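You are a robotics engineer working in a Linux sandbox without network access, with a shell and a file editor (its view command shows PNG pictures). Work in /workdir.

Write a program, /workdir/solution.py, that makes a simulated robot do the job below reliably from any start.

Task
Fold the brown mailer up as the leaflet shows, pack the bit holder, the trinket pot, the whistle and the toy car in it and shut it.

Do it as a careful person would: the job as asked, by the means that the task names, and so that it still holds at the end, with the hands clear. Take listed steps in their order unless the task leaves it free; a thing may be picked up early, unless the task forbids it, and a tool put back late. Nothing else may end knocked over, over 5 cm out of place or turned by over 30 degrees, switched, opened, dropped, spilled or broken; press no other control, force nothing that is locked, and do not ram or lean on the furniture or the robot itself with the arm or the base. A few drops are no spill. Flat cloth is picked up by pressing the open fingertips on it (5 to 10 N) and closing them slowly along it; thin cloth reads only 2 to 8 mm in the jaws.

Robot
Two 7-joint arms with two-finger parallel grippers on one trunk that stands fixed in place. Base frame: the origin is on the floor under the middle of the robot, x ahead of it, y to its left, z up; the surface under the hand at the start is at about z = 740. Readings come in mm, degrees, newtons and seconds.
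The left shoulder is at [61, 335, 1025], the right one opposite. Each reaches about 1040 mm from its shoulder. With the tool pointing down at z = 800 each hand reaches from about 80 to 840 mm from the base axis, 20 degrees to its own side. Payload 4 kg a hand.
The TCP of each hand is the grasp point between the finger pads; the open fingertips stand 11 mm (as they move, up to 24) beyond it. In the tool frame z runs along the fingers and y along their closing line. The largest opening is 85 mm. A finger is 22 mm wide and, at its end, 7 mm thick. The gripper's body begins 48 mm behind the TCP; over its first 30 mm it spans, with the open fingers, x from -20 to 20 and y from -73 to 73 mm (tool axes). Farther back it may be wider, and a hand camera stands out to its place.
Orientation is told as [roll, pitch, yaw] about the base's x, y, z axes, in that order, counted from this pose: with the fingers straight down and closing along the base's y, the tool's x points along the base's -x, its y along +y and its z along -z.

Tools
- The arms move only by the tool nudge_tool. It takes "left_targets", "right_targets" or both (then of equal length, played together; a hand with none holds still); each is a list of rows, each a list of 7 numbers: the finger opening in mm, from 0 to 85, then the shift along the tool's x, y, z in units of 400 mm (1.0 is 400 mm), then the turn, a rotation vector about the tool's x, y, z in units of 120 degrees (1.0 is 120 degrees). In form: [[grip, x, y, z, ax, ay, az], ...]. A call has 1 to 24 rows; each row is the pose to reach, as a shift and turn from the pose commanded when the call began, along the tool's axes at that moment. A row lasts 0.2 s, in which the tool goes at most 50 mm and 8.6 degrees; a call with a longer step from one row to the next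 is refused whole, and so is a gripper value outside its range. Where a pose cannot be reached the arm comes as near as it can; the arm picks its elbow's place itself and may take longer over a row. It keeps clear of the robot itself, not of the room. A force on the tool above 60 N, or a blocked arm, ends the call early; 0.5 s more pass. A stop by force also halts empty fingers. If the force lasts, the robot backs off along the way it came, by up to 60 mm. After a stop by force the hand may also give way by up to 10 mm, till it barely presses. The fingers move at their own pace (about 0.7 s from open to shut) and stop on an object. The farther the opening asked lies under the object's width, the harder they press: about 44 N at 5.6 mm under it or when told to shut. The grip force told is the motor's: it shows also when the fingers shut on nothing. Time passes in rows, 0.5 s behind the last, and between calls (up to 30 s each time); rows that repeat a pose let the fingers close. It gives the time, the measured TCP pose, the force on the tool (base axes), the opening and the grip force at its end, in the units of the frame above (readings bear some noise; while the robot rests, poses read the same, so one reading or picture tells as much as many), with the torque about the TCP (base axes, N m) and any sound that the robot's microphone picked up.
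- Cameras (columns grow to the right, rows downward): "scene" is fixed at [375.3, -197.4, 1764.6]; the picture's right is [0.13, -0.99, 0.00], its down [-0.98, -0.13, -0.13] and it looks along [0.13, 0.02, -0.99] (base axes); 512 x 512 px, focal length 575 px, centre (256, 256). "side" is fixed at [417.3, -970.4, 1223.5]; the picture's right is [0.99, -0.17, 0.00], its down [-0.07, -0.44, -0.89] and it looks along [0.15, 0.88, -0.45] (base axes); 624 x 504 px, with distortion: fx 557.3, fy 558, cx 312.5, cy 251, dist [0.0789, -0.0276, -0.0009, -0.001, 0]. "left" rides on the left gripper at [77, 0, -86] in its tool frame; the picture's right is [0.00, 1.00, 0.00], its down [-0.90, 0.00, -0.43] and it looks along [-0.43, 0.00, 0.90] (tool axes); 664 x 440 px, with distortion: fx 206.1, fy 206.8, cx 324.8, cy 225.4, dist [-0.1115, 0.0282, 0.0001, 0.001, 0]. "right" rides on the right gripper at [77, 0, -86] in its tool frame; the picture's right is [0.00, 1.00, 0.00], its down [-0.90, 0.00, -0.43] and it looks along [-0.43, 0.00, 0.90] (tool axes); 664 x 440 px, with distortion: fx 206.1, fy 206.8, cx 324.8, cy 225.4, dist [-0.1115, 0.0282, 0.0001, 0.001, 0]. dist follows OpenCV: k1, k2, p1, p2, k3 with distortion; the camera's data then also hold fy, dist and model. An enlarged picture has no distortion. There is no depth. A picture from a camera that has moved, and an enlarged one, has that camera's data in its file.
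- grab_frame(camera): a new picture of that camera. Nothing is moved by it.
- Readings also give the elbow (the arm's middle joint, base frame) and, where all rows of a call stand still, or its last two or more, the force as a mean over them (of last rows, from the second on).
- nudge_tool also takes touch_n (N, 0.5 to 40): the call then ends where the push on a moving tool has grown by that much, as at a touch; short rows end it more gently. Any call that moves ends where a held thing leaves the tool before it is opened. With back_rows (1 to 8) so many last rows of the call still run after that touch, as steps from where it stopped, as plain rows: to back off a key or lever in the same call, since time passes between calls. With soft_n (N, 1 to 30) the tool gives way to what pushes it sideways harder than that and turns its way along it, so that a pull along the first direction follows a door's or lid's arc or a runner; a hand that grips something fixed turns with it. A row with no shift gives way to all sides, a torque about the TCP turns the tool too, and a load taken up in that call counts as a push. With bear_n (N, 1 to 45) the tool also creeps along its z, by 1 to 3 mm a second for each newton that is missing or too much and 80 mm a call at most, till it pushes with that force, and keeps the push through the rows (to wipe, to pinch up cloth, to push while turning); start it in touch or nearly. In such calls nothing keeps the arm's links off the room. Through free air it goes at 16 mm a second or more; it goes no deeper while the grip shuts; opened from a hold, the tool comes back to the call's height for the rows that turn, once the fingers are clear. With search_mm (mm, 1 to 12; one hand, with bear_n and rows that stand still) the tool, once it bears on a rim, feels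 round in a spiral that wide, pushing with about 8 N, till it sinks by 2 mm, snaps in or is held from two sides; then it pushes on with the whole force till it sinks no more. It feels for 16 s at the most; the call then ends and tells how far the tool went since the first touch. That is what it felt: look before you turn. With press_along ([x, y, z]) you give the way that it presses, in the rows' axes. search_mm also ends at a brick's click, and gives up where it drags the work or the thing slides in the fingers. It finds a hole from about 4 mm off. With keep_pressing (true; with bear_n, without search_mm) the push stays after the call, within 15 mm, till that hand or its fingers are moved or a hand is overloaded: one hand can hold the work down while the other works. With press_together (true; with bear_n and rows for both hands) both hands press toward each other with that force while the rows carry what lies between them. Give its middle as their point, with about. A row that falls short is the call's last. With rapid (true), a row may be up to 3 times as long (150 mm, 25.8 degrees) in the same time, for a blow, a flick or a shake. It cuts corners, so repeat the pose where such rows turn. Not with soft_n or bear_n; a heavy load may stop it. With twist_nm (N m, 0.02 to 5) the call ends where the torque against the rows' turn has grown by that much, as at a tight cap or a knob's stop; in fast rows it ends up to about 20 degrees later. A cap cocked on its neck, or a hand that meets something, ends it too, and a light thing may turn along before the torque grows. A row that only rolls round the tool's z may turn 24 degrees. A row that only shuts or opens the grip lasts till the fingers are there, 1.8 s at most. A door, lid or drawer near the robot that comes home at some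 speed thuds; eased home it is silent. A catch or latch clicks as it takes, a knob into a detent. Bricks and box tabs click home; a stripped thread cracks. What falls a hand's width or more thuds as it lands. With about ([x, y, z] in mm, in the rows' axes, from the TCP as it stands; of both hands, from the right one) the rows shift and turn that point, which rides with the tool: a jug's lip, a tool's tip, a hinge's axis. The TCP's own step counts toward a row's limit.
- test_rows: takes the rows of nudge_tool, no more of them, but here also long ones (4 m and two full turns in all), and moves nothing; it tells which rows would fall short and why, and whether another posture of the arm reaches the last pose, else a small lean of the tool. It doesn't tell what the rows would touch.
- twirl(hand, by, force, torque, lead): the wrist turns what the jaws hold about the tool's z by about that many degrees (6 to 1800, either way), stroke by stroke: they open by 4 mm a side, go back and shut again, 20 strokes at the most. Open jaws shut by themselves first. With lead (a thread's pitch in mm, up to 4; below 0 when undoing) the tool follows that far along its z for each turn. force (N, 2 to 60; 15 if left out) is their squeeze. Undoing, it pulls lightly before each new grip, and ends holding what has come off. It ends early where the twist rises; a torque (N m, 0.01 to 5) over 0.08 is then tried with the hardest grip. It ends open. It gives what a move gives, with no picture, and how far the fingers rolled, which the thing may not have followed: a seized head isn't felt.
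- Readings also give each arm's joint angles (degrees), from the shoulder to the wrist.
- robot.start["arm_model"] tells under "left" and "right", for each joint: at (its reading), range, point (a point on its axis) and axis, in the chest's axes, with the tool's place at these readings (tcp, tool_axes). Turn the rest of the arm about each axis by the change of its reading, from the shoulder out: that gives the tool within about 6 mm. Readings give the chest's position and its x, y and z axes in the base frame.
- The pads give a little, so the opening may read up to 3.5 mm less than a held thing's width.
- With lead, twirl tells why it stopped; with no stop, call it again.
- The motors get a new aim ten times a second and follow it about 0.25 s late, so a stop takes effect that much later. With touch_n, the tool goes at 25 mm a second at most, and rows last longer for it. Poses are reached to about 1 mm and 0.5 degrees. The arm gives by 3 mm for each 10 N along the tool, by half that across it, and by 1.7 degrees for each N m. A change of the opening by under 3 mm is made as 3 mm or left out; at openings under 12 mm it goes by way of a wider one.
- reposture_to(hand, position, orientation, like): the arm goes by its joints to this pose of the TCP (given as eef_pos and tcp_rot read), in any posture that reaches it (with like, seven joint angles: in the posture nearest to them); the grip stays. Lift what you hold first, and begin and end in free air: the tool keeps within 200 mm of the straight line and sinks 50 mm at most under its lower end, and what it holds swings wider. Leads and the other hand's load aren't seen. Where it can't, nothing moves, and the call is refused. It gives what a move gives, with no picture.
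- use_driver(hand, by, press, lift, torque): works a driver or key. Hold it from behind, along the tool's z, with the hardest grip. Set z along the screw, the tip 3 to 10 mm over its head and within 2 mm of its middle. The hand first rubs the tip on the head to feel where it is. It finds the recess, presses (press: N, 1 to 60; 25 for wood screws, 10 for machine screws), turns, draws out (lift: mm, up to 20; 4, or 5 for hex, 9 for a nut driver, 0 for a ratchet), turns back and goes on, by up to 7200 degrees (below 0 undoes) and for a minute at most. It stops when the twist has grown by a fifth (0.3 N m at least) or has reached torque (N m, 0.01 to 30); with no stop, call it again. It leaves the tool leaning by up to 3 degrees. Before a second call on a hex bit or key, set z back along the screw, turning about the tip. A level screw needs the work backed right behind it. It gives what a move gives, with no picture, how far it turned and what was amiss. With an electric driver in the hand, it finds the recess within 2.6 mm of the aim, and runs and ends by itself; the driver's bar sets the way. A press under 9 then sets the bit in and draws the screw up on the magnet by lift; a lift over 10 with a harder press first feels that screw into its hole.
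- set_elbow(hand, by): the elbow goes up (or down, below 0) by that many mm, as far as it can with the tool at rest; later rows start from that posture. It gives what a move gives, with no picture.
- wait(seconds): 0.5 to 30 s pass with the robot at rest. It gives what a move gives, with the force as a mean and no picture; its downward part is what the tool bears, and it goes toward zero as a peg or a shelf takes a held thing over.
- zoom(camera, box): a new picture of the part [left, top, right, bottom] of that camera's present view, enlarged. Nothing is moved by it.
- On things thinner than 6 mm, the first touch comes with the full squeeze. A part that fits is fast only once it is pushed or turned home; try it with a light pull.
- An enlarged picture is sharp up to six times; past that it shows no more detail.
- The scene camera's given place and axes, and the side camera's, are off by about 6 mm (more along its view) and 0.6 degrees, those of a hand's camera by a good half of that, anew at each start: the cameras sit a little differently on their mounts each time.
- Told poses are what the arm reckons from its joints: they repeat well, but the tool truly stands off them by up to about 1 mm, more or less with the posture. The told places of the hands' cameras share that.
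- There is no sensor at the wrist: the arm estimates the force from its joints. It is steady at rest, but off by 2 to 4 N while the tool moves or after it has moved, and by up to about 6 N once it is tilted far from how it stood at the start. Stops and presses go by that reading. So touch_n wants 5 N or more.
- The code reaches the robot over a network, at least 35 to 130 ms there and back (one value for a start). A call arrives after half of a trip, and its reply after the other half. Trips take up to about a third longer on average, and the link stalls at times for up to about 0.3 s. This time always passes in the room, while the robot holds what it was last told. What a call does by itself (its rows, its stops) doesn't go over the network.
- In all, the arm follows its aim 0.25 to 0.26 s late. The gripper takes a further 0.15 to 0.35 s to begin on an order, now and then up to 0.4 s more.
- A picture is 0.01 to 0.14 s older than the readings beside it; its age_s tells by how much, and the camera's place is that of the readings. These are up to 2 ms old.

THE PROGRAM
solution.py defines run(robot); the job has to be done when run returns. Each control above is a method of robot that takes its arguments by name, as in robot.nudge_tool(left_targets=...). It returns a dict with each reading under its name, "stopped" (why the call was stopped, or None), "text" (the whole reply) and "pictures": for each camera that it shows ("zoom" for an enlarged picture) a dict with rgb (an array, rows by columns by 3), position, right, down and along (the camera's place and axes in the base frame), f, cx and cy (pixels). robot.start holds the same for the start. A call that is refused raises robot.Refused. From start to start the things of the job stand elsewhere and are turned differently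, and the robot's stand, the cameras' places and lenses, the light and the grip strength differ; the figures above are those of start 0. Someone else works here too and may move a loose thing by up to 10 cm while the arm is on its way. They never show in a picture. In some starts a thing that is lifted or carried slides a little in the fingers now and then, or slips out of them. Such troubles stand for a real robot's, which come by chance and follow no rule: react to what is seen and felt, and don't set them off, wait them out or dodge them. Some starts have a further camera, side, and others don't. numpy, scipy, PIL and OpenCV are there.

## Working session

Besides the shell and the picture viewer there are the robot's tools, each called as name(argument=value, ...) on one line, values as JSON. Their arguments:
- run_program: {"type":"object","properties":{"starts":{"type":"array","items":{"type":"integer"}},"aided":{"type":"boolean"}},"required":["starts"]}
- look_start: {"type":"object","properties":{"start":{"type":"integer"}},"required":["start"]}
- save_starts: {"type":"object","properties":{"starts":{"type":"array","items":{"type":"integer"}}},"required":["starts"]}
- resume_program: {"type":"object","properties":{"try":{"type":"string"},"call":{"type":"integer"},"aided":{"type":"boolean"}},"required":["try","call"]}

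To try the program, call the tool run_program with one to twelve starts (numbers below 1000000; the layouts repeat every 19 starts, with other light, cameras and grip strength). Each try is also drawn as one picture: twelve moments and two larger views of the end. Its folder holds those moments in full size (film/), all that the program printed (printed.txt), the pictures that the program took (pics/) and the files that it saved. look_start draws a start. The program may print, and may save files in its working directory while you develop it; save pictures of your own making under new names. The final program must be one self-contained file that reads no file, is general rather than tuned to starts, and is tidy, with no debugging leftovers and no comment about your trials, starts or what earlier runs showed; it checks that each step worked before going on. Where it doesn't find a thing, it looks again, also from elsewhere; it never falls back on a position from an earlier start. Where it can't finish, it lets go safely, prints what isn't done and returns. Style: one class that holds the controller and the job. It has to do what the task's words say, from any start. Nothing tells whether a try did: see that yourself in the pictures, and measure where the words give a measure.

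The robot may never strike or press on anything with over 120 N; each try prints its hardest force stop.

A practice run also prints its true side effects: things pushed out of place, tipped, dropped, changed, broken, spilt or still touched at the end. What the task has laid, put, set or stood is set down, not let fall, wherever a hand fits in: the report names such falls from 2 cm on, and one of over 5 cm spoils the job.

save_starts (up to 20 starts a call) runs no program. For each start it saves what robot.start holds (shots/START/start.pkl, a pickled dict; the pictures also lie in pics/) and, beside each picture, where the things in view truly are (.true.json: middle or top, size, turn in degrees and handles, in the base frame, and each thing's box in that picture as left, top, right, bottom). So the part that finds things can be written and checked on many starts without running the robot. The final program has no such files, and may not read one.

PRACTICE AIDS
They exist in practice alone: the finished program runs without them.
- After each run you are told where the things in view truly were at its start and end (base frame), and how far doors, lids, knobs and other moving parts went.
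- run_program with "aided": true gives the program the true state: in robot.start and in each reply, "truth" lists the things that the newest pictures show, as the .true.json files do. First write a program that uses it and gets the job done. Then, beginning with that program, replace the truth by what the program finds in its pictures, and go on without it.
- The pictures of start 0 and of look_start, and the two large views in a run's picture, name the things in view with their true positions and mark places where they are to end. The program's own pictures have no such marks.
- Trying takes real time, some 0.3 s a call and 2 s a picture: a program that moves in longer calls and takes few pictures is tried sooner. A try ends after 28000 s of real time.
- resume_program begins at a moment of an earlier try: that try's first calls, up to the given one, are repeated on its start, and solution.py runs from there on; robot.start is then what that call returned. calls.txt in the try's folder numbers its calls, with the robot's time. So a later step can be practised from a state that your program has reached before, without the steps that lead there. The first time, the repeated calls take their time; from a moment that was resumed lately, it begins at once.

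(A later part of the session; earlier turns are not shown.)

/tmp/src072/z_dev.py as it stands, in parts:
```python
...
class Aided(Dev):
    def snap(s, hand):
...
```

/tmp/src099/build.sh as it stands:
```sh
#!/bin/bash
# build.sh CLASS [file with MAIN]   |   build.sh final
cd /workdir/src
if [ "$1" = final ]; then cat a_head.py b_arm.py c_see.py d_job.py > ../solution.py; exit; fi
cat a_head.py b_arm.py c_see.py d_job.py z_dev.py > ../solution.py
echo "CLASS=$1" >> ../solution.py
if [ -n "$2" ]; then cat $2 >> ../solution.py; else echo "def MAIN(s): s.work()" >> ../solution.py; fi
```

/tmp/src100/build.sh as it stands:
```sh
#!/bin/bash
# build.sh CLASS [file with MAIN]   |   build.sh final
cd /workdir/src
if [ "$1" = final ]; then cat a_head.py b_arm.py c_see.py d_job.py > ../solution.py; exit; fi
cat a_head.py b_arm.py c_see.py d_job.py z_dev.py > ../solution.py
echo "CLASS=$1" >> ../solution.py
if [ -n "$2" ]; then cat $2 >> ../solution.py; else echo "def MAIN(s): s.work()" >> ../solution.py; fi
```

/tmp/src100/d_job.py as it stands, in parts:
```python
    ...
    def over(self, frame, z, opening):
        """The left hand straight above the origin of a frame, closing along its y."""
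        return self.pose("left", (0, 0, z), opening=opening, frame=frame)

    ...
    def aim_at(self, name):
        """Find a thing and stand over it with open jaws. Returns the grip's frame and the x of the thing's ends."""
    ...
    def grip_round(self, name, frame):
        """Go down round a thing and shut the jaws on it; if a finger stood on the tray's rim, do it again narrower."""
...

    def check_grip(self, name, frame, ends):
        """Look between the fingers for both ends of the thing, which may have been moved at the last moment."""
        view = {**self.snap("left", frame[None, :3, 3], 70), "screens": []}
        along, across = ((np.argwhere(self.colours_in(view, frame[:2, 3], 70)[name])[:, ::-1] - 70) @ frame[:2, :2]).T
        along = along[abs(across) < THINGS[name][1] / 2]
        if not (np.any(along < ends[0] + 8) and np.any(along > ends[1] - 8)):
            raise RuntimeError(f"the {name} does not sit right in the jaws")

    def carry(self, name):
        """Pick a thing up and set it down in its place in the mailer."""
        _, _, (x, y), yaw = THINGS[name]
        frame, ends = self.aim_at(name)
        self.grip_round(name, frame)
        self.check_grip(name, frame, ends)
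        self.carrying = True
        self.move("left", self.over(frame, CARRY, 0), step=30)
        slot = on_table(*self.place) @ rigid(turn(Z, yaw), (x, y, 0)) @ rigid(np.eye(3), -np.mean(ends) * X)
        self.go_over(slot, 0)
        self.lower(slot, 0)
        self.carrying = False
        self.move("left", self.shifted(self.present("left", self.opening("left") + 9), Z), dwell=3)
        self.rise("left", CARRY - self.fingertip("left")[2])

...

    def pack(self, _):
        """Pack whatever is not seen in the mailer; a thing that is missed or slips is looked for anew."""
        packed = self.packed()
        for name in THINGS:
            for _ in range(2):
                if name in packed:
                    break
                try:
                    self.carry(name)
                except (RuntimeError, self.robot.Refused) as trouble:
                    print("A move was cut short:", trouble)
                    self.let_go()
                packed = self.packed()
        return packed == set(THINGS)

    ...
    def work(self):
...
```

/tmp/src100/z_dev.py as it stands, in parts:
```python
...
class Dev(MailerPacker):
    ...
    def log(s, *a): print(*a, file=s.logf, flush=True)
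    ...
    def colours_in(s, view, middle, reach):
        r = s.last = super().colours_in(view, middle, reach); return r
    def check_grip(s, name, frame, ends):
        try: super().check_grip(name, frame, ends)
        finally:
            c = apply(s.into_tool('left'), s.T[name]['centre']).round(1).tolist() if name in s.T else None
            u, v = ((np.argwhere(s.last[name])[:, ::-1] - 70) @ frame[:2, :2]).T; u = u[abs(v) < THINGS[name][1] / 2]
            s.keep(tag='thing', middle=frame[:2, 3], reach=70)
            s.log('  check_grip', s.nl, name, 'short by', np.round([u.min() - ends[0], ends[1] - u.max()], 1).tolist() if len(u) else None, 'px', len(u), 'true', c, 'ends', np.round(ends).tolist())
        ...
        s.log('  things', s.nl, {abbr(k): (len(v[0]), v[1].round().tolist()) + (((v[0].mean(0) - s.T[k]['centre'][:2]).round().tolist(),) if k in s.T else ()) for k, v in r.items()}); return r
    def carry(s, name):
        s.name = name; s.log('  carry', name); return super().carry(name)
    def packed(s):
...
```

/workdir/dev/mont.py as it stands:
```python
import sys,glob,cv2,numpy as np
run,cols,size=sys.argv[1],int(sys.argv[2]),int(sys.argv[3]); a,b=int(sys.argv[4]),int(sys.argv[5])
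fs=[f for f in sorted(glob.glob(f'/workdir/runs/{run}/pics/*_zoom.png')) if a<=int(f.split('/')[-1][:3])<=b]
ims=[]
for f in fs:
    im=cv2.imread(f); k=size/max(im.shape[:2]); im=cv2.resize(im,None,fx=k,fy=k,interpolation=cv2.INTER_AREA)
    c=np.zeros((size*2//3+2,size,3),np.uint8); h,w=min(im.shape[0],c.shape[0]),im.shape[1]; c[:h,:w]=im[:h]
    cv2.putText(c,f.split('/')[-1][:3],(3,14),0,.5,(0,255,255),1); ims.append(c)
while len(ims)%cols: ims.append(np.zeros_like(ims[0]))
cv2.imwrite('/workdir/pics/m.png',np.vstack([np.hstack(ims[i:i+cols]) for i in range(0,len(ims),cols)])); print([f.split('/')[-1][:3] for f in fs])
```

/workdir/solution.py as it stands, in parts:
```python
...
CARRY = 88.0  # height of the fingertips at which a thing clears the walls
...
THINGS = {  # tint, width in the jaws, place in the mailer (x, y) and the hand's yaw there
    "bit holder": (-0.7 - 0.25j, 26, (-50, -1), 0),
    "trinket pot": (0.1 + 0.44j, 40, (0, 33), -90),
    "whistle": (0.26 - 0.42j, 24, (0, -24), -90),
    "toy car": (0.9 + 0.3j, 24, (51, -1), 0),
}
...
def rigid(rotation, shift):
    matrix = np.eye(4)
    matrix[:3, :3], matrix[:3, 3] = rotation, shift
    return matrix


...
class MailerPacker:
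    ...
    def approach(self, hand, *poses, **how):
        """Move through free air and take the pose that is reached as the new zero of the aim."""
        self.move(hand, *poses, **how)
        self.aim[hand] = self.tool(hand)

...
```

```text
truly, at the end (base frame, mm): brown mailer middle [489.0, -56.0, 741.0], turned -92.0 degrees; bit holder middle [491.0, -8.0, 752.0], turned -93.0 degrees; brown mailer inside top [493.0, -56.0, 743.0], turned -92.0 degrees; trinket pot middle [520.0, -59.0, 752.0], turned 147.0 degrees; whistle middle [464.0, -54.0, 751.0], turned -173.0 degrees; toy car middle [484.0, -109.0, 753.0], turned -93.0 degrees; brown mailer left wall top middle [493.0, 39.0, 800.0], turned to 83.1 degrees (shut 90.0, open 0.0); brown mailer right wall top middle [485.0, -151.0, 800.0], turned to 82.7 degrees (shut 90.0, open 0.0); brown mailer left outer wall middle [493.0, 42.0, 771.0], turned to 89.6 degrees (shut 90.0, open 0.0); brown mailer right outer wall middle [485.0, -154.0, 771.0], turned to 89.6 degrees (shut 90.0, open 0.0); brown mailer left lid wing middle [493.0, 31.0, 776.0], turned to 89.9 degrees (shut 90.0, open 0.0); brown mailer left inner wall middle [493.0, 35.0, 772.0], turned to 96.1 degrees (shut 90.0, open 0.0); brown mailer left front ear middle [458.0, 41.0, 770.0], turned to 89.5 degrees (shut 90.0, open 0.0); brown mailer right front ear middle [450.0, -150.0, 770.0], turned to 89.5 degrees (shut 90.0, open 0.0); brown mailer right lid wing middle [485.0, -142.0, 776.0], turned to 91.5 degrees (shut 90.0, open 0.0); brown mailer right inner wall middle [485.0, -147.0, 772.0], turned to 96.5 degrees (shut 90.0, open 0.0)
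truly, parts that move: brown mailer back wall turns from 90 (shut) to 0 (open) degrees: -0 at the start, -0 to 138.9 on the way, 91.1 at the end; brown mailer left back ear turns from 90 (shut) to 0 (open) degrees: 0 at the start, -8.7 to 128.7 on the way, 89.6 at the end; brown mailer lid turns from 90 (shut) to 0 (open) degrees: -0 at the start, -68 to 91.1 on the way, 91.1 at the end; brown mailer left outer wall turns from 90 (shut) to 0 (open) degrees: 0 at the start, 0 to 99.3 on the way, 89.6 at the end; brown mailer left lid wing turns from 90 (shut) to 0 (open) degrees: 0 at the start, -0.9 to 157.2 on the way, 89.9 at the end; brown mailer left wall top turns from 90 (shut) to 0 (open) degrees: 0 at the start, -0.1 to 97.5 on the way, 83.1 at the end; brown mailer right back ear turns from 90 (shut) to 0 (open) degrees: 0 at the start, -8.7 to 128.9 on the way, 89.5 at the end; brown mailer front wall turns from 90 (shut) to 0 (open) degrees: 0 at the start, 0 to 131.5 on the way, 89.2 at the end
The mailer is folded, packed and shut.

start 47517: the program ran to its end; ended at 990 s after 624 calls; force stops 0; side effects: none; picture: runs/100_start47517/film.png
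truly, at the start (base frame, mm): brown mailer middle [423.0, -237.0, 741.0], turned -86.0 degrees; bit holder middle [430.0, 91.0, 753.0], turned -105.0 degrees; brown mailer inside top [427.0, -237.0, 743.0], turned -86.0 degrees; trinket pot middle [520.0, 46.0, 753.0], turned -98.0 degrees; whistle middle [483.0, 97.0, 752.0], turned -113.0 degrees; toy car middle [585.0, 52.0, 754.0], turned -102.0 degrees; brown mailer right outer wall middle [433.0, -364.0, 741.0], turned to 0.0 degrees (shut 90.0, open 0.0); brown mailer right wall top middle [435.0, -396.0, 741.0], turned to 0.0 degrees (shut 90.0, open 0.0); order tray middle [502.0, 73.0, 746.0], turned -108.0 degrees; brown mailer right back ear middle [521.0, -352.0, 741.0], turned to 0.0 degrees (shut 90.0, open 0.0); brown mailer right front ear middle [343.0, -365.0, 741.0], turned to -0.0 degrees (shut 90.0, open 0.0); brown mailer right inner wall middle [437.0, -428.0, 741.0], turned to 0.0 degrees (shut 90.0, open 0.0); brown mailer back wall middle [514.0, -230.0, 741.0], turned to -0.0 degrees (shut 90.0, open 0.0); brown mailer front wall middle [333.0, -244.0, 741.0], turned to 0.0 degrees (shut 90.0, open 0.0); brown mailer right lid wing middle [612.0, -332.0, 741.0], turned to 0.0 degrees (shut 90.0, open 0.0); brown mailer lid middle [602.0, -224.0, 741.0], turned to -0.0 degrees (shut 90.0, open 0.0)
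truly, at the end (base frame, mm): brown mailer middle [457.0, -210.0, 741.0], turned -92.0 degrees; bit holder middle [457.0, -161.0, 752.0], turned -92.0 degrees; brown mailer inside top [461.0, -210.0, 743.0], turned -92.0 degrees; trinket pot middle [489.0, -210.0, 752.0], turned 149.0 degrees; whistle middle [556.0, 39.0, 752.0], turned -121.0 degrees; toy car middle [454.0, -261.0, 753.0], turned -92.0 degrees; brown mailer right lid wing middle [531.0, -299.0, 863.0], turned to 90.2 degrees (shut 90.0, open 0.0); brown mailer left lid wing middle [536.0, -125.0, 863.0], turned to 89.9 degrees (shut 90.0, open 0.0); brown mailer left wall top middle [460.0, -115.0, 800.0], turned to 83.2 degrees (shut 90.0, open 0.0); brown mailer right wall top middle [455.0, -305.0, 800.0], turned to 84.6 degrees (shut 90.0, open 0.0); brown mailer right outer wall middle [454.0, -308.0, 771.0], turned to 89.5 degrees (shut 90.0, open 0.0); brown mailer left outer wall middle [460.0, -111.0, 771.0], turned to 89.6 degrees (shut 90.0, open 0.0); brown mailer left front ear middle [426.0, -114.0, 769.0], turned to 89.5 degrees (shut 90.0, open 0.0); brown mailer left inner wall middle [460.0, -118.0, 772.0], turned to 96.1 degrees (shut 90.0, open 0.0); brown mailer right inner wall middle [455.0, -301.0, 772.0], turned to 94.6 degrees (shut 90.0, open 0.0); brown mailer right front ear middle [420.0, -304.0, 769.0], turned to 89.5 degrees (shut 90.0, open 0.0)
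truly, parts that move: brown mailer right outer wall turns from 90 (shut) to 0 (open) degrees: 0 at the start, 0 to 96.8 on the way, 89.5 at the end; brown mailer right wall top turns from 90 (shut) to 0 (open) degrees: 0 at the start, 0 to 98.2 on the way, 84.6 at the end; brown mailer right back ear turns from 90 (shut) to 0 (open) degrees: 0 at the start, -11.1 to 132 on the way, 89.5 at the end; brown mailer right front ear turns from 90 (shut) to 0 (open) degrees: -0 at the start, -0 to 131 on the way, 89.5 at the end; brown mailer right inner wall turns from 90 (shut) to 0 (open) degrees: 0 at the start, 0 to 109 on the way, 94.6 at the end; brown mailer back wall turns from 90 (shut) to 0 (open) degrees: -0 at the start, -0 to 140 on the way, 89.6 at the end; brown mailer front wall turns from 90 (shut) to 0 (open) degrees: 0 at the start, 0 to 132.7 on the way, 89.5 at the end; brown mailer right lid wing turns from 90 (shut) to 0 (open) degrees: 0 at the start, -10.7 to 156.6 on the way, 90.2 at the end
A move was cut short: the whistle does not sit right in the jaws
A move was cut short: the whistle does not sit right in the jaws
A move was cut short: the whistle does not sit right in the jaws
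A move was cut short: the whistle does not sit right in the jaws
A move was cut short: the whistle does not sit right in the jaws
A move was cut short: the whistle does not sit right in the jaws
A move was cut short: the whistle does not sit right in the jaws
A move was cut short: the whistle is not in the jaws
Not done: packing the four things; shutting the lid

start 47518: the program ran to its end; ended at 888 s after 525 calls; force stops 0; side effects: none; picture: runs/100_start47518/film.png
truly, at the start (base frame, mm): brown mailer middle [466.0, -143.0, 741.0], turned -84.0 degrees; bit holder middle [477.0, 171.0, 753.0], turned -88.0 degrees; brown mailer inside top [470.0, -143.0, 743.0], turned -84.0 degrees; trinket pot middle [576.0, 155.0, 753.0], turned -81.0 degrees; whistle middle [526.0, 192.0, 752.0], turned -96.0 degrees; toy car middle [636.0, 179.0, 754.0], turned -85.0 degrees; brown mailer back wall middle [556.0, -134.0, 741.0], turned to -0.0 degrees (shut 90.0, open 0.0); brown mailer right back ear middle [568.0, -255.0, 741.0], turned to 0.0 degrees (shut 90.0, open 0.0); brown mailer lid middle [644.0, -124.0, 741.0], turned to 0.0 degrees (shut 90.0, open 0.0); brown mailer right outer wall middle [479.0, -270.0, 741.0], turned to 0.0 degrees (shut 90.0, open 0.0); brown mailer left back ear middle [541.0, -12.0, 741.0], turned to 0.0 degrees (shut 90.0, open 0.0); brown mailer front wall middle [376.0, -153.0, 741.0], turned to 0.0 degrees (shut 90.0, open 0.0); brown mailer left outer wall middle [452.0, -17.0, 741.0], turned to 0.0 degrees (shut 90.0, open 0.0); brown mailer right lid wing middle [657.0, -232.0, 741.0], turned to 0.0 degrees (shut 90.0, open 0.0); brown mailer right wall top middle [483.0, -302.0, 741.0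], turned to 0.0 degrees (shut 90.0, open 0.0); brown mailer left lid wing middle [634.0, -16.0, 741.0], turned to 0.0 degrees (shut 90.0, open 0.0)
truly, at the end (base frame, mm): brown mailer middle [520.0, -119.0, 741.0], turned -89.0 degrees; bit holder middle [518.0, -70.0, 752.0], turned -89.0 degrees; brown mailer inside top [524.0, -119.0, 743.0], turned -89.0 degrees; trinket pot middle [552.0, -119.0, 752.0], turned 150.0 degrees; whistle middle [496.0, -120.0, 751.0], turned -178.0 degrees; toy car middle [520.0, -171.0, 753.0], turned -89.0 degrees; brown mailer left wall top middle [519.0, -24.0, 800.0], turned to 82.7 degrees (shut 90.0, open 0.0); brown mailer right wall top middle [521.0, -215.0, 800.0], turned to 83.1 degrees (shut 90.0, open 0.0); brown mailer left outer wall middle [519.0, -21.0, 771.0], turned to 89.6 degrees (shut 90.0, open 0.0); brown mailer right outer wall middle [521.0, -218.0, 771.0], turned to 89.6 degrees (shut 90.0, open 0.0); brown mailer left lid wing middle [519.0, -32.0, 776.0], turned to 89.0 degrees (shut 90.0, open 0.0); brown mailer left inner wall middle [519.0, -28.0, 772.0], turned to 96.6 degrees (shut 90.0, open 0.0); brown mailer left front ear middle [485.0, -25.0, 770.0], turned to 89.5 degrees (shut 90.0, open 0.0); brown mailer right lid wing middle [521.0, -206.0, 776.0], turned to 90.8 degrees (shut 90.0, open 0.0); brown mailer right inner wall middle [521.0, -211.0, 772.0], turned to 96.1 degrees (shut 90.0, open 0.0); brown mailer right front ear middle [486.0, -215.0, 770.0], turned to 89.5 degrees (shut 90.0, open 0.0)
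truly, parts that move: brown mailer back wall turns from 90 (shut) to 0 (open) degrees: -0 at the start, -0 to 140.7 on the way, 91.2 at the end; brown mailer right back ear turns from 90 (shut) to 0 (open) degrees: 0 at the start, -12.4 to 131.9 on the way, 89.5 at the end; brown mailer lid turns from 90 (shut) to 0 (open) degrees: 0 at the start, -68.3 to 91 on the way, 91 at the end; brown mailer right outer wall turns from 90 (shut) to 0 (open) degrees: 0 at the start, 0 to 96.5 on the way, 89.6 at the end; brown mailer left back ear turns from 90 (shut) to 0 (open) degrees: 0 at the start, -12.4 to 129.6 on the way, 89.6 at the end; brown mailer front wall turns from 90 (shut) to 0 (open) degrees: 0 at the start, 0 to 132.4 on the way, 89.2 at the end; brown mailer left outer wall turns from 90 (shut) to 0 (open) degrees: 0 at the start, 0 to 100.7 on the way, 89.6 at the end; brown mailer right lid wing turns from 90 (shut) to 0 (open) degrees: 0 at the start, -10.7 to 156.7 on the way, 90.8 at the end
The mailer is folded, packed and shut.

start 622003: the program ran to its end; ended at 919 s after 574 calls; force stops 0; side effects: none; picture: runs/100_start622003/film.png
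truly, at the start (base frame, mm): brown mailer middle [473.0, -189.0, 741.0], turned 143.0 degrees; bit holder middle [431.0, 65.0, 753.0], turned -87.0 degrees; brown mailer inside top [471.0, -192.0, 743.0], turned 143.0 degrees; trinket pot middle [530.0, 50.0, 753.0], turned -80.0 degrees; whistle middle [479.0, 86.0, 752.0], turned -95.0 degrees; toy car middle [590.0, 75.0, 754.0], turned -84.0 degrees; brown mailer left outer wall middle [575.0, -266.0, 741.0], turned to 0.0 degrees (shut 90.0, open 0.0); brown mailer left back ear middle [517.0, -333.0, 741.0], turned to 0.0 degrees (shut 90.0, open 0.0); order tray middle [505.0, 70.0, 746.0], turned -90.0 degrees; brown mailer left wall top middle [601.0, -285.0, 741.0], turned to 0.0 degrees (shut 90.0, open 0.0); brown mailer back wall middle [418.0, -261.0, 741.0], turned to -0.0 degrees (shut 90.0, open 0.0); brown mailer left inner wall middle [626.0, -304.0, 741.0], turned to 0.0 degrees (shut 90.0, open 0.0); brown mailer left front ear middle [624.0, -191.0, 741.0], turned to -0.0 degrees (shut 90.0, open 0.0); brown mailer left lid wing middle [450.0, -398.0, 741.0], turned to 0.0 degrees (shut 90.0, open 0.0); brown mailer front wall middle [528.0, -117.0, 741.0], turned to 0.0 degrees (shut 90.0, open 0.0); brown mailer lid middle [365.0, -332.0, 741.0], turned to 0.0 degrees (shut 90.0, open 0.0)
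truly, at the end (base frame, mm): brown mailer middle [478.0, -175.0, 741.0], turned -93.0 degrees; bit holder middle [480.0, -126.0, 752.0], turned -94.0 degrees; brown mailer inside top [482.0, -176.0, 743.0], turned -93.0 degrees; trinket pot middle [510.0, -178.0, 752.0], turned 144.0 degrees; whistle middle [450.0, -170.0, 751.0], turned -168.0 degrees; toy car middle [473.0, -227.0, 753.0], turned -94.0 degrees; brown mailer left wall top middle [483.0, -80.0, 800.0], turned to 81.7 degrees (shut 90.0, open 0.0); brown mailer right wall top middle [472.0, -270.0, 800.0], turned to 84.8 degrees (shut 90.0, open 0.0); order tray middle [505.0, 70.0, 746.0], turned -90.0 degrees; brown mailer left outer wall middle [484.0, -77.0, 771.0], turned to 89.6 degrees (shut 90.0, open 0.0); brown mailer right outer wall middle [472.0, -274.0, 771.0], turned to 89.5 degrees (shut 90.0, open 0.0); brown mailer left lid wing middle [483.0, -88.0, 776.0], turned to 89.1 degrees (shut 90.0, open 0.0); brown mailer left inner wall middle [483.0, -84.0, 772.0], turned to 97.5 degrees (shut 90.0, open 0.0); brown mailer left front ear middle [449.0, -78.0, 770.0], turned to 89.5 degrees (shut 90.0, open 0.0); brown mailer right lid wing middle [473.0, -262.0, 776.0], turned to 90.7 degrees (shut 90.0, open 0.0); brown mailer right front ear middle [438.0, -268.0, 770.0], turned to 89.5 degrees (shut 90.0, open 0.0)
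truly, parts that move: brown mailer left outer wall turns from 90 (shut) to 0 (open) degrees: 0 at the start, 0 to 98.7 on the way, 89.6 at the end; brown mailer left back ear turns from 90 (shut) to 0 (open) degrees: 0 at the start, -9.5 to 129.6 on the way, 89.6 at the end; brown mailer left wall top turns from 90 (shut) to 0 (open) degrees: 0 at the start, 0 to 98.2 on the way, 81.7 at the end; brown mailer back wall turns from 90 (shut) to 0 (open) degrees: -0 at the start, -0 to 139.3 on the way, 91.2 at the end; brown mailer left inner wall turns from 90 (shut) to 0 (open) degrees: 0 at the start, 0 to 109.8 on the way, 97.5 at the end; brown mailer left front ear turns from 90 (shut) to 0 (open) degrees: -0 at the start, -0 to 129 on the way, 89.5 at the end; brown mailer left lid wing turns from 90 (shut) to 0 (open) degrees: 0 at the start, -0.3 to 155.9 on the way, 89.1 at the end; brown mailer front wall turns from 90 (shut) to 0 (open) degrees: 0 at the start, 0 to 132.5 on the way, 89.2 at the end
The mailer is folded, packed and shut.

start 622006: the program ran to its end; ended at 846 s after 513 calls; force stops 0; side effects: none; picture: runs/100_start622006/film.png
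truly, at the start (base frame, mm): brown mailer middle [439.0, -163.0, 741.0], turned -78.0 degrees; bit holder middle [431.0, 165.0, 753.0], turned -87.0 degrees; brown mailer inside top [443.0, -163.0, 743.0], turned -78.0 degrees; trinket pot middle [530.0, 150.0, 753.0], turned -80.0 degrees; whistle middle [479.0, 187.0, 752.0], turned -95.0 degrees; toy car middle [590.0, 175.0, 754.0], turned -84.0 degrees; order tray middle [505.0, 170.0, 746.0], turned -90.0 degrees; brown mailer back wall middle [527.0, -145.0, 741.0], turned to -0.0 degrees (shut 90.0, open 0.0); brown mailer right back ear middle [551.0, -265.0, 741.0], turned to 0.0 degrees (shut 90.0, open 0.0); brown mailer right outer wall middle [465.0, -288.0, 741.0], turned to 0.0 degrees (shut 90.0, open 0.0); brown mailer right wall top middle [472.0, -320.0, 741.0], turned to 0.0 degrees (shut 90.0, open 0.0); brown mailer lid middle [614.0, -126.0, 741.0], turned to -0.0 degrees (shut 90.0, open 0.0); brown mailer right lid wing middle [638.0, -232.0, 741.0], turned to 0.0 degrees (shut 90.0, open 0.0); brown mailer right inner wall middle [478.0, -351.0, 741.0], turned to 0.0 degrees (shut 90.0, open 0.0); brown mailer front wall middle [350.0, -182.0, 741.0], turned to 0.0 degrees (shut 90.0, open 0.0); brown mailer right front ear middle [377.0, -301.0, 741.0], turned to -0.0 degrees (shut 90.0, open 0.0)
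truly, at the end (base frame, mm): brown mailer middle [512.0, -111.0, 741.0], turned -92.0 degrees; bit holder middle [514.0, -62.0, 752.0], turned -92.0 degrees; brown mailer inside top [516.0, -111.0, 743.0], turned -92.0 degrees; trinket pot middle [544.0, -112.0, 752.0], turned 148.0 degrees; whistle middle [488.0, -108.0, 751.0], turned -178.0 degrees; toy car middle [509.0, -161.0, 753.0], turned -92.0 degrees; brown mailer right wall top middle [508.0, -206.0, 800.0], turned to 83.0 degrees (shut 90.0, open 0.0); brown mailer left wall top middle [515.0, -16.0, 800.0], turned to 82.7 degrees (shut 90.0, open 0.0); brown mailer right outer wall middle [508.0, -210.0, 771.0], turned to 89.6 degrees (shut 90.0, open 0.0); brown mailer left outer wall middle [515.0, -13.0, 771.0], turned to 89.6 degrees (shut 90.0, open 0.0); brown mailer right lid wing middle [508.0, -198.0, 776.0], turned to 91.3 degrees (shut 90.0, open 0.0); brown mailer right front ear middle [474.0, -205.0, 770.0], turned to 89.5 degrees (shut 90.0, open 0.0); brown mailer right inner wall middle [508.0, -202.0, 772.0], turned to 96.2 degrees (shut 90.0, open 0.0); brown mailer left lid wing middle [514.0, -24.0, 776.0], turned to 90.0 degrees (shut 90.0, open 0.0); brown mailer left inner wall middle [515.0, -20.0, 772.0], turned to 96.5 degrees (shut 90.0, open 0.0); brown mailer left front ear middle [480.0, -15.0, 770.0], turned to 89.5 degrees (shut 90.0, open 0.0)
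truly, parts that move: brown mailer back wall turns from 90 (shut) to 0 (open) degrees: -0 at the start, -0 to 137.7 on the way, 91.2 at the end; brown mailer right back ear turns from 90 (shut) to 0 (open) degrees: 0 at the start, -6.1 to 130.2 on the way, 89.5 at the end; brown mailer right outer wall turns from 90 (shut) to 0 (open) degrees: 0 at the start, 0 to 96.9 on the way, 89.6 at the end; brown mailer right wall top turns from 90 (shut) to 0 (open) degrees: 0 at the start, -0.1 to 98 on the way, 83 at the end; brown mailer lid turns from 90 (shut) to 0 (open) degrees: -0 at the start, -68.1 to 91.1 on the way, 91 at the end; brown mailer right lid wing turns from 90 (shut) to 0 (open) degrees: 0 at the start, -9.5 to 156.8 on the way, 91.3 at the end; brown mailer right inner wall turns from 90 (shut) to 0 (open) degrees: 0 at the start, 0 to 108.8 on the way, 96.2 at the end; brown mailer front wall turns from 90 (shut) to 0 (open) degrees: 0 at the start, 0 to 133.1 on the way, 89.2 at the end
The mailer is folded, packed and shut.

start 622009: the program ran to its end; ended at 852 s after 510 calls; force stops 0; side effects: none; picture: runs/100_start622009/film.png
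truly, at the start (base frame, mm): brown mailer middle [388.0, -100.0, 741.0], turned -89.0 degrees; bit holder middle [373.0, 219.0, 753.0], turned -91.0 degrees; brown mailer inside top [392.0, -100.0, 743.0], turned -89.0 degrees; trinket pot middle [471.0, 197.0, 753.0], turned -84.0 degrees; whistle middle [423.0, 237.0, 752.0], turned -99.0 degrees; toy car middle [532.0, 217.0, 754.0], turned -88.0 degrees; brown mailer right lid wing middle [570.0, -206.0, 741.0], turned to 0.0 degrees (shut 90.0, open 0.0); brown mailer right back ear middle [479.0, -221.0, 741.0], turned to 0.0 degrees (shut 90.0, open 0.0); brown mailer back wall middle [478.0, -99.0, 741.0], turned to -0.0 degrees (shut 90.0, open 0.0); brown mailer lid middle [567.0, -97.0, 741.0], turned to -0.0 degrees (shut 90.0, open 0.0); brown mailer right outer wall middle [389.0, -228.0, 741.0], turned to 0.0 degrees (shut 90.0, open 0.0); brown mailer tuck flap middle [652.0, -96.0, 741.0], turned to -0.0 degrees (shut 90.0, open 0.0); brown mailer right wall top middle [390.0, -260.0, 741.0], turned to 0.0 degrees (shut 90.0, open 0.0); brown mailer left lid wing middle [567.0, 11.0, 741.0], turned to 0.0 degrees (shut 90.0, open 0.0); brown mailer right inner wall middle [390.0, -292.0, 741.0], turned to 0.0 degrees (shut 90.0, open 0.0); brown mailer left back ear middle [475.0, 23.0, 741.0], turned to 0.0 degrees (shut 90.0, open 0.0)
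truly, at the end (base frame, mm): brown mailer middle [507.0, -82.0, 741.0], turned -92.0 degrees; bit holder middle [507.0, -33.0, 752.0], turned -92.0 degrees; brown mailer inside top [511.0, -82.0, 743.0], turned -92.0 degrees; trinket pot middle [539.0, -83.0, 752.0], turned 147.0 degrees; whistle middle [480.0, -80.0, 751.0], turned -177.0 degrees; toy car middle [504.0, -133.0, 753.0], turned -92.0 degrees; brown mailer left wall top middle [510.0, 13.0, 800.0], turned to 83.3 degrees (shut 90.0, open 0.0); brown mailer right wall top middle [504.0, -177.0, 800.0], turned to 83.3 degrees (shut 90.0, open 0.0); brown mailer left outer wall middle [510.0, 17.0, 771.0], turned to 89.6 degrees (shut 90.0, open 0.0); brown mailer right outer wall middle [504.0, -180.0, 771.0], turned to 89.6 degrees (shut 90.0, open 0.0); brown mailer left lid wing middle [509.0, 5.0, 776.0], turned to 89.1 degrees (shut 90.0, open 0.0); brown mailer left inner wall middle [510.0, 9.0, 772.0], turned to 95.9 degrees (shut 90.0, open 0.0); brown mailer right front ear middle [469.0, -176.0, 770.0], turned to 89.5 degrees (shut 90.0, open 0.0); brown mailer right lid wing middle [504.0, -169.0, 776.0], turned to 90.1 degrees (shut 90.0, open 0.0); brown mailer left front ear middle [475.0, 14.0, 770.0], turned to 89.5 degrees (shut 90.0, open 0.0); brown mailer right inner wall middle [504.0, -173.0, 772.0], turned to 95.9 degrees (shut 90.0, open 0.0)
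truly, parts that move: brown mailer right lid wing turns from 90 (shut) to 0 (open) degrees: 0 at the start, -10.8 to 156.9 on the way, 90.1 at the end; brown mailer right back ear turns from 90 (shut) to 0 (open) degrees: 0 at the start, -10.1 to 130.6 on the way, 89.5 at the end; brown mailer back wall turns from 90 (shut) to 0 (open) degrees: -0 at the start, -0 to 139.6 on the way, 91.1 at the end; brown mailer lid turns from 90 (shut) to 0 (open) degrees: -0 at the start, -67.9 to 91.1 on the way, 91.1 at the end; brown mailer right outer wall turns from 90 (shut) to 0 (open) degrees: 0 at the start, 0 to 96.7 on the way, 89.6 at the end; brown mailer tuck flap turns from 90 (shut) to 0 (open) degrees: -0 at the start, -0 to 110.9 on the way, 88.4 at the end; brown mailer right wall top turns from 90 (shut) to 0 (open) degrees: 0 at the start, 0 to 98.1 on the way, 83.3 at the end; brown mailer left lid wing turns from 90 (shut) to 0 (open) degrees: 0 at the start, -0.8 to 154.9 on the way, 89.1 at the end
The mailer is folded, packed and shut.

start 622013: the program ran to its end; ended at 880 s after 507 calls; force stops 0; side effects: none; picture: runs/100_start622013/film.png
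truly, at the start (base frame, mm): brown mailer middle [492.0, -113.0, 741.0], turned -45.0 degrees; bit holder middle [481.0, 265.0, 753.0], turned -87.0 degrees; brown mailer inside top [495.0, -110.0, 743.0], turned -45.0 degrees; trinket pot middle [580.0, 250.0, 753.0], turned -80.0 degrees; whistle middle [529.0, 286.0, 752.0], turned -95.0 degrees; toy car middle [640.0, 275.0, 754.0], turned -84.0 degrees; brown mailer right outer wall middle [583.0, -203.0, 741.0], turned to 0.0 degrees (shut 90.0, open 0.0); brown mailer back wall middle [556.0, -49.0, 741.0], turned to -0.0 degrees (shut 90.0, open 0.0); brown mailer front wall middle [429.0, -178.0, 741.0], turned to 0.0 degrees (shut 90.0, open 0.0); brown mailer right back ear middle [642.0, -135.0, 741.0], turned to 0.0 degrees (shut 90.0, open 0.0); brown mailer right wall top middle [606.0, -225.0, 741.0], turned to 0.0 degrees (shut 90.0, open 0.0); brown mailer right front ear middle [517.0, -263.0, 741.0], turned to -0.0 degrees (shut 90.0, open 0.0); brown mailer right inner wall middle [629.0, -248.0, 741.0], turned to 0.0 degrees (shut 90.0, open 0.0); brown mailer left outer wall middle [401.0, -24.0, 741.0], turned to 0.0 degrees (shut 90.0, open 0.0); brown mailer lid middle [618.0, 15.0, 741.0], turned to 0.0 degrees (shut 90.0, open 0.0); brown mailer left back ear middle [468.0, 36.0, 741.0], turned to 0.0 degrees (shut 90.0, open 0.0)
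truly, at the end (base frame, mm): brown mailer middle [539.0, -28.0, 741.0], turned -91.0 degrees; bit holder middle [538.0, 21.0, 752.0], turned -91.0 degrees; brown mailer inside top [543.0, -28.0, 743.0], turned -91.0 degrees; trinket pot middle [571.0, -28.0, 752.0], turned 147.0 degrees; whistle middle [512.0, -22.0, 751.0], turned -161.0 degrees; toy car middle [537.0, -78.0, 753.0], turned -91.0 degrees; brown mailer right wall top middle [538.0, -123.0, 800.0], turned to 82.3 degrees (shut 90.0, open 0.0); brown mailer left wall top middle [541.0, 67.0, 800.0], turned to 83.3 degrees (shut 90.0, open 0.0); brown mailer right outer wall middle [538.0, -126.0, 771.0], turned to 89.6 degrees (shut 90.0, open 0.0); brown mailer left outer wall middle [541.0, 71.0, 771.0], turned to 89.6 degrees (shut 90.0, open 0.0); brown mailer right lid wing middle [538.0, -115.0, 776.0], turned to 90.6 degrees (shut 90.0, open 0.0); brown mailer right front ear middle [503.0, -122.0, 770.0], turned to 89.5 degrees (shut 90.0, open 0.0); brown mailer right inner wall middle [538.0, -119.0, 772.0], turned to 96.9 degrees (shut 90.0, open 0.0); brown mailer left front ear middle [506.0, 68.0, 770.0], turned to 89.5 degrees (shut 90.0, open 0.0); brown mailer left lid wing middle [540.0, 58.0, 776.0], turned to 92.0 degrees (shut 90.0, open 0.0); brown mailer left inner wall middle [540.0, 64.0, 772.0], turned to 95.9 degrees (shut 90.0, open 0.0)
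truly, parts that move: brown mailer right outer wall turns from 90 (shut) to 0 (open) degrees: 0 at the start, 0 to 96.6 on the way, 89.6 at the end; brown mailer back wall turns from 90 (shut) to 0 (open) degrees: -0 at the start, -0 to 138.4 on the way, 91.3 at the end; brown mailer front wall turns from 90 (shut) to 0 (open) degrees: 0 at the start, 0 to 132.1 on the way, 89.1 at the end; brown mailer right back ear turns from 90 (shut) to 0 (open) degrees: 0 at the start, -7.7 to 128.4 on the way, 89.5 at the end; brown mailer right wall top turns from 90 (shut) to 0 (open) degrees: 0 at the start, -0.1 to 98 on the way, 82.3 at the end; brown mailer right front ear turns from 90 (shut) to 0 (open) degrees: -0 at the start, -0 to 132.3 on the way, 89.5 at the end; brown mailer right inner wall turns from 90 (shut) to 0 (open) degrees: 0 at the start, 0 to 109 on the way, 96.9 at the end; brown mailer left outer wall turns from 90 (shut) to 0 (open) degrees: 0 at the start, 0 to 99 on the way, 89.6 at the end
The mailer is folded, packed and shut.
```

```bash
cd /workdir; ls runs/100_start47517/pics/*zoom.png | sed 's/.*\///;s/_zoom.png//' | awk '$1>470' | tr '\n' ' '; python3 dev/mont.py 100_start47517 5 320 500 575
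```

```text
471 473 479 488 489 492 494 500 510 511 513 515 522 527 528 530 532 534 540 545 546 548 550 557 566 567 568 569 571 573 579 584 585 587 589 596 601 602 603 604 606 608 610 616 621 622 624 626 628 634 640 641 642 643 645 647 649 655 660 661 663 665 667 676 677 ['500', '510', '511', '513', '515', '522', '527', '528', '530', '532', '534', '540', '545', '546', '548', '550', '557', '566', '567', '568', '569', '571', '573']
```

View /workdir/pics/m.png

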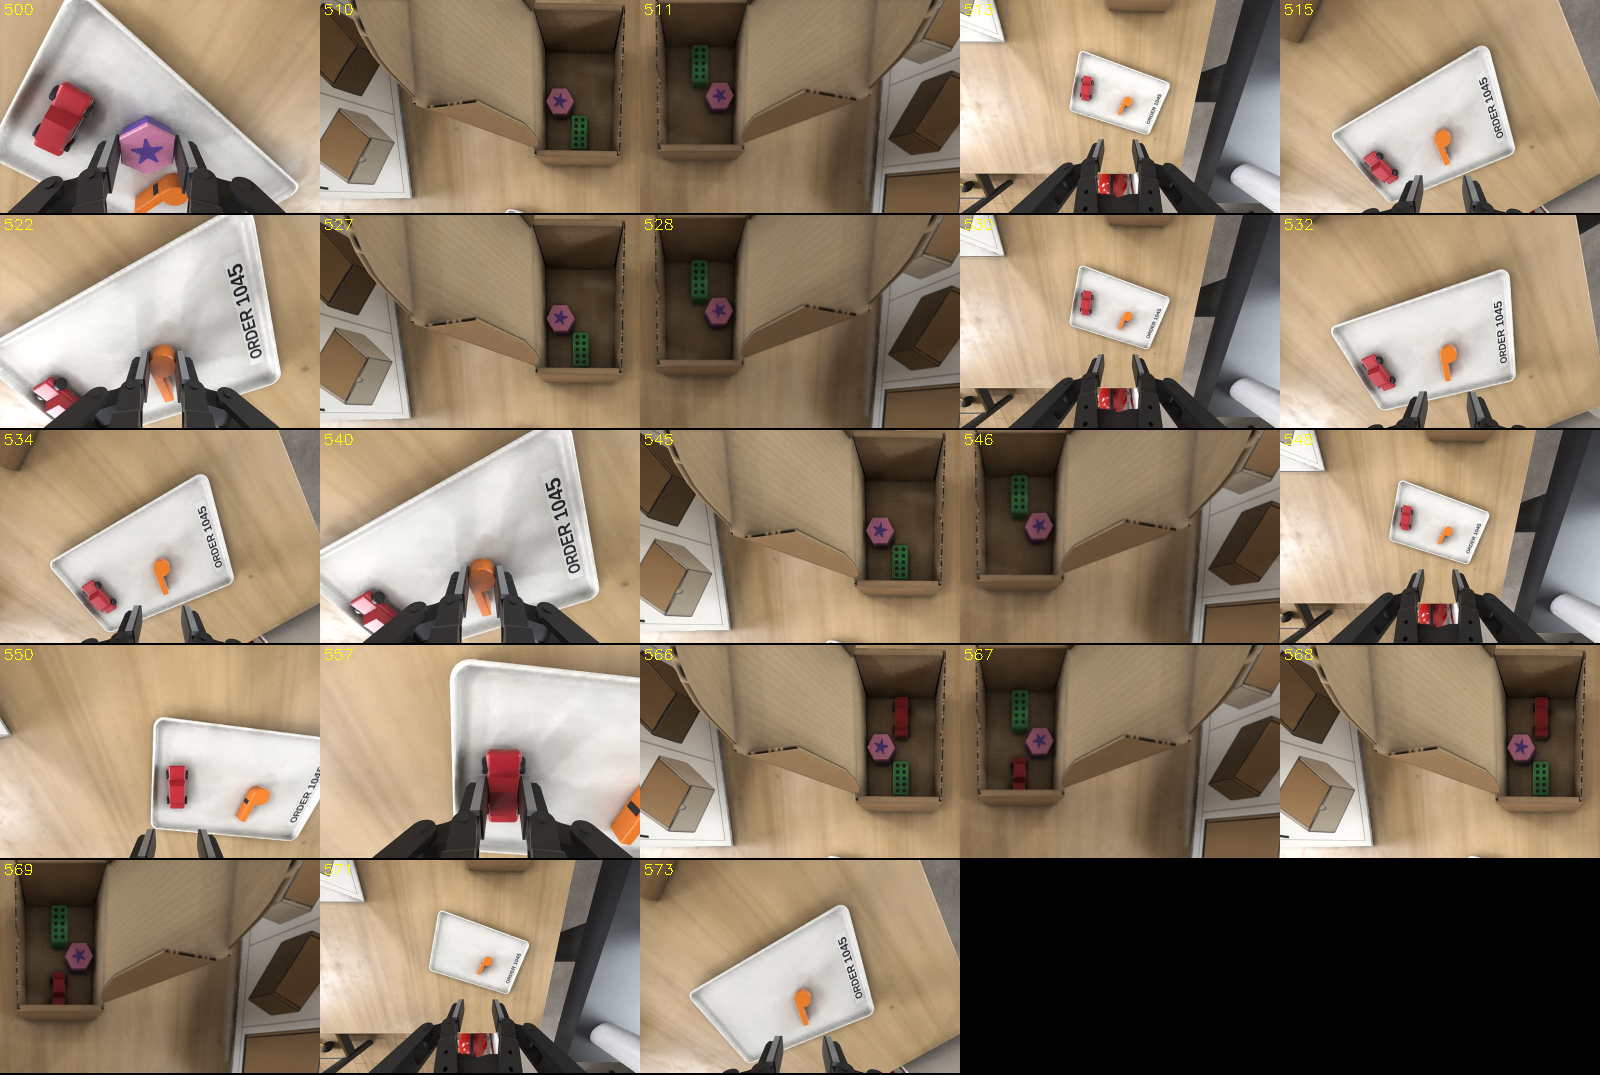

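```bash
cd /workdir; python3 - <<'E'
p='src/d_job.py'; t=open(p).read()
old=t[t.index("    def check_grip("):t.index("        self.carrying = True")]
new='''    def sits_askew(self, name, frame, ends):
        """Whether a look between the fingers shows both ends of the thing shifted; a glint only makes it shorter."""
        view = {**self.snap("left", frame[None, :3, 3], 70), "screens": []}
        along, across = ((np.argwhere(self.colours_in(view, frame[:2, 3], 70)[name])[:, ::-1] - 70) @ frame[:2, :2]).T
        along = along[abs(across) < THINGS[name][1] / 2]
        shifts = np.subtract((along.min(), along.max()), ends) if len(along) else np.zeros(2)
        return shifts.min() > 9 or shifts.max() < -9

    def carry(self, name, wary):
        """Pick a thing up and set it down in its place in the mailer."""
        _, _, (x, y), yaw = THINGS[name]
        frame, ends = self.aim_at(name)
        self.grip_round(name, frame)
        if wary and self.sits_askew(name, frame, ends):
            raise RuntimeError(f"the {name} has moved and is gripped too near its end")
'''
t=t.replace(old,new)
t=t.replace("def pack(self, _):","def pack(self, attempt):").replace("self.carry(name)","self.carry(name, wary=attempt < 2)")
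open(p,'w').write(t)
p='src/z_dev.py'; t=open(p).read()
t=t.replace("def check_grip(s, name, frame, ends):\n        try: super().check_grip(name, frame, ends)","def sits_askew(s, name, frame, ends):\n        try: return super().sits_askew(name, frame, ends)")
t=t.replace("def carry(s, name):\n        s.name = name; s.log('  carry', name); return super().carry(name)","def carry(s, name, wary):\n        s.name = name; s.log('  carry', name); return super().carry(name, wary)")
open(p,'w').write(t)
E
src/build.sh final; awk 'length>120' solution.py
cat > /tmp/m.py <<'E'
def MAIN(s):
    plan = {'bit holder':[-24],'toy car':[24]}
    aim = s.aim_at
    def aim2(name):
        f, m = aim(name)
        if plan.get(name):
            d = plan[name].pop(0); f = f @ rigid(np.eye(3), (d * (1 if s.n % 2 else -1), 0, 0)); s.log('  OFFSET', name, d)
            s.approach('left', s.over(f, CARRY, THINGS[name][1] + 16))
        return f, m
    s.aim_at = aim2
    s.work()
E
src/build.sh Dev /tmp/m.py; python3 -c "import solution"
```

```text
(no output)
```

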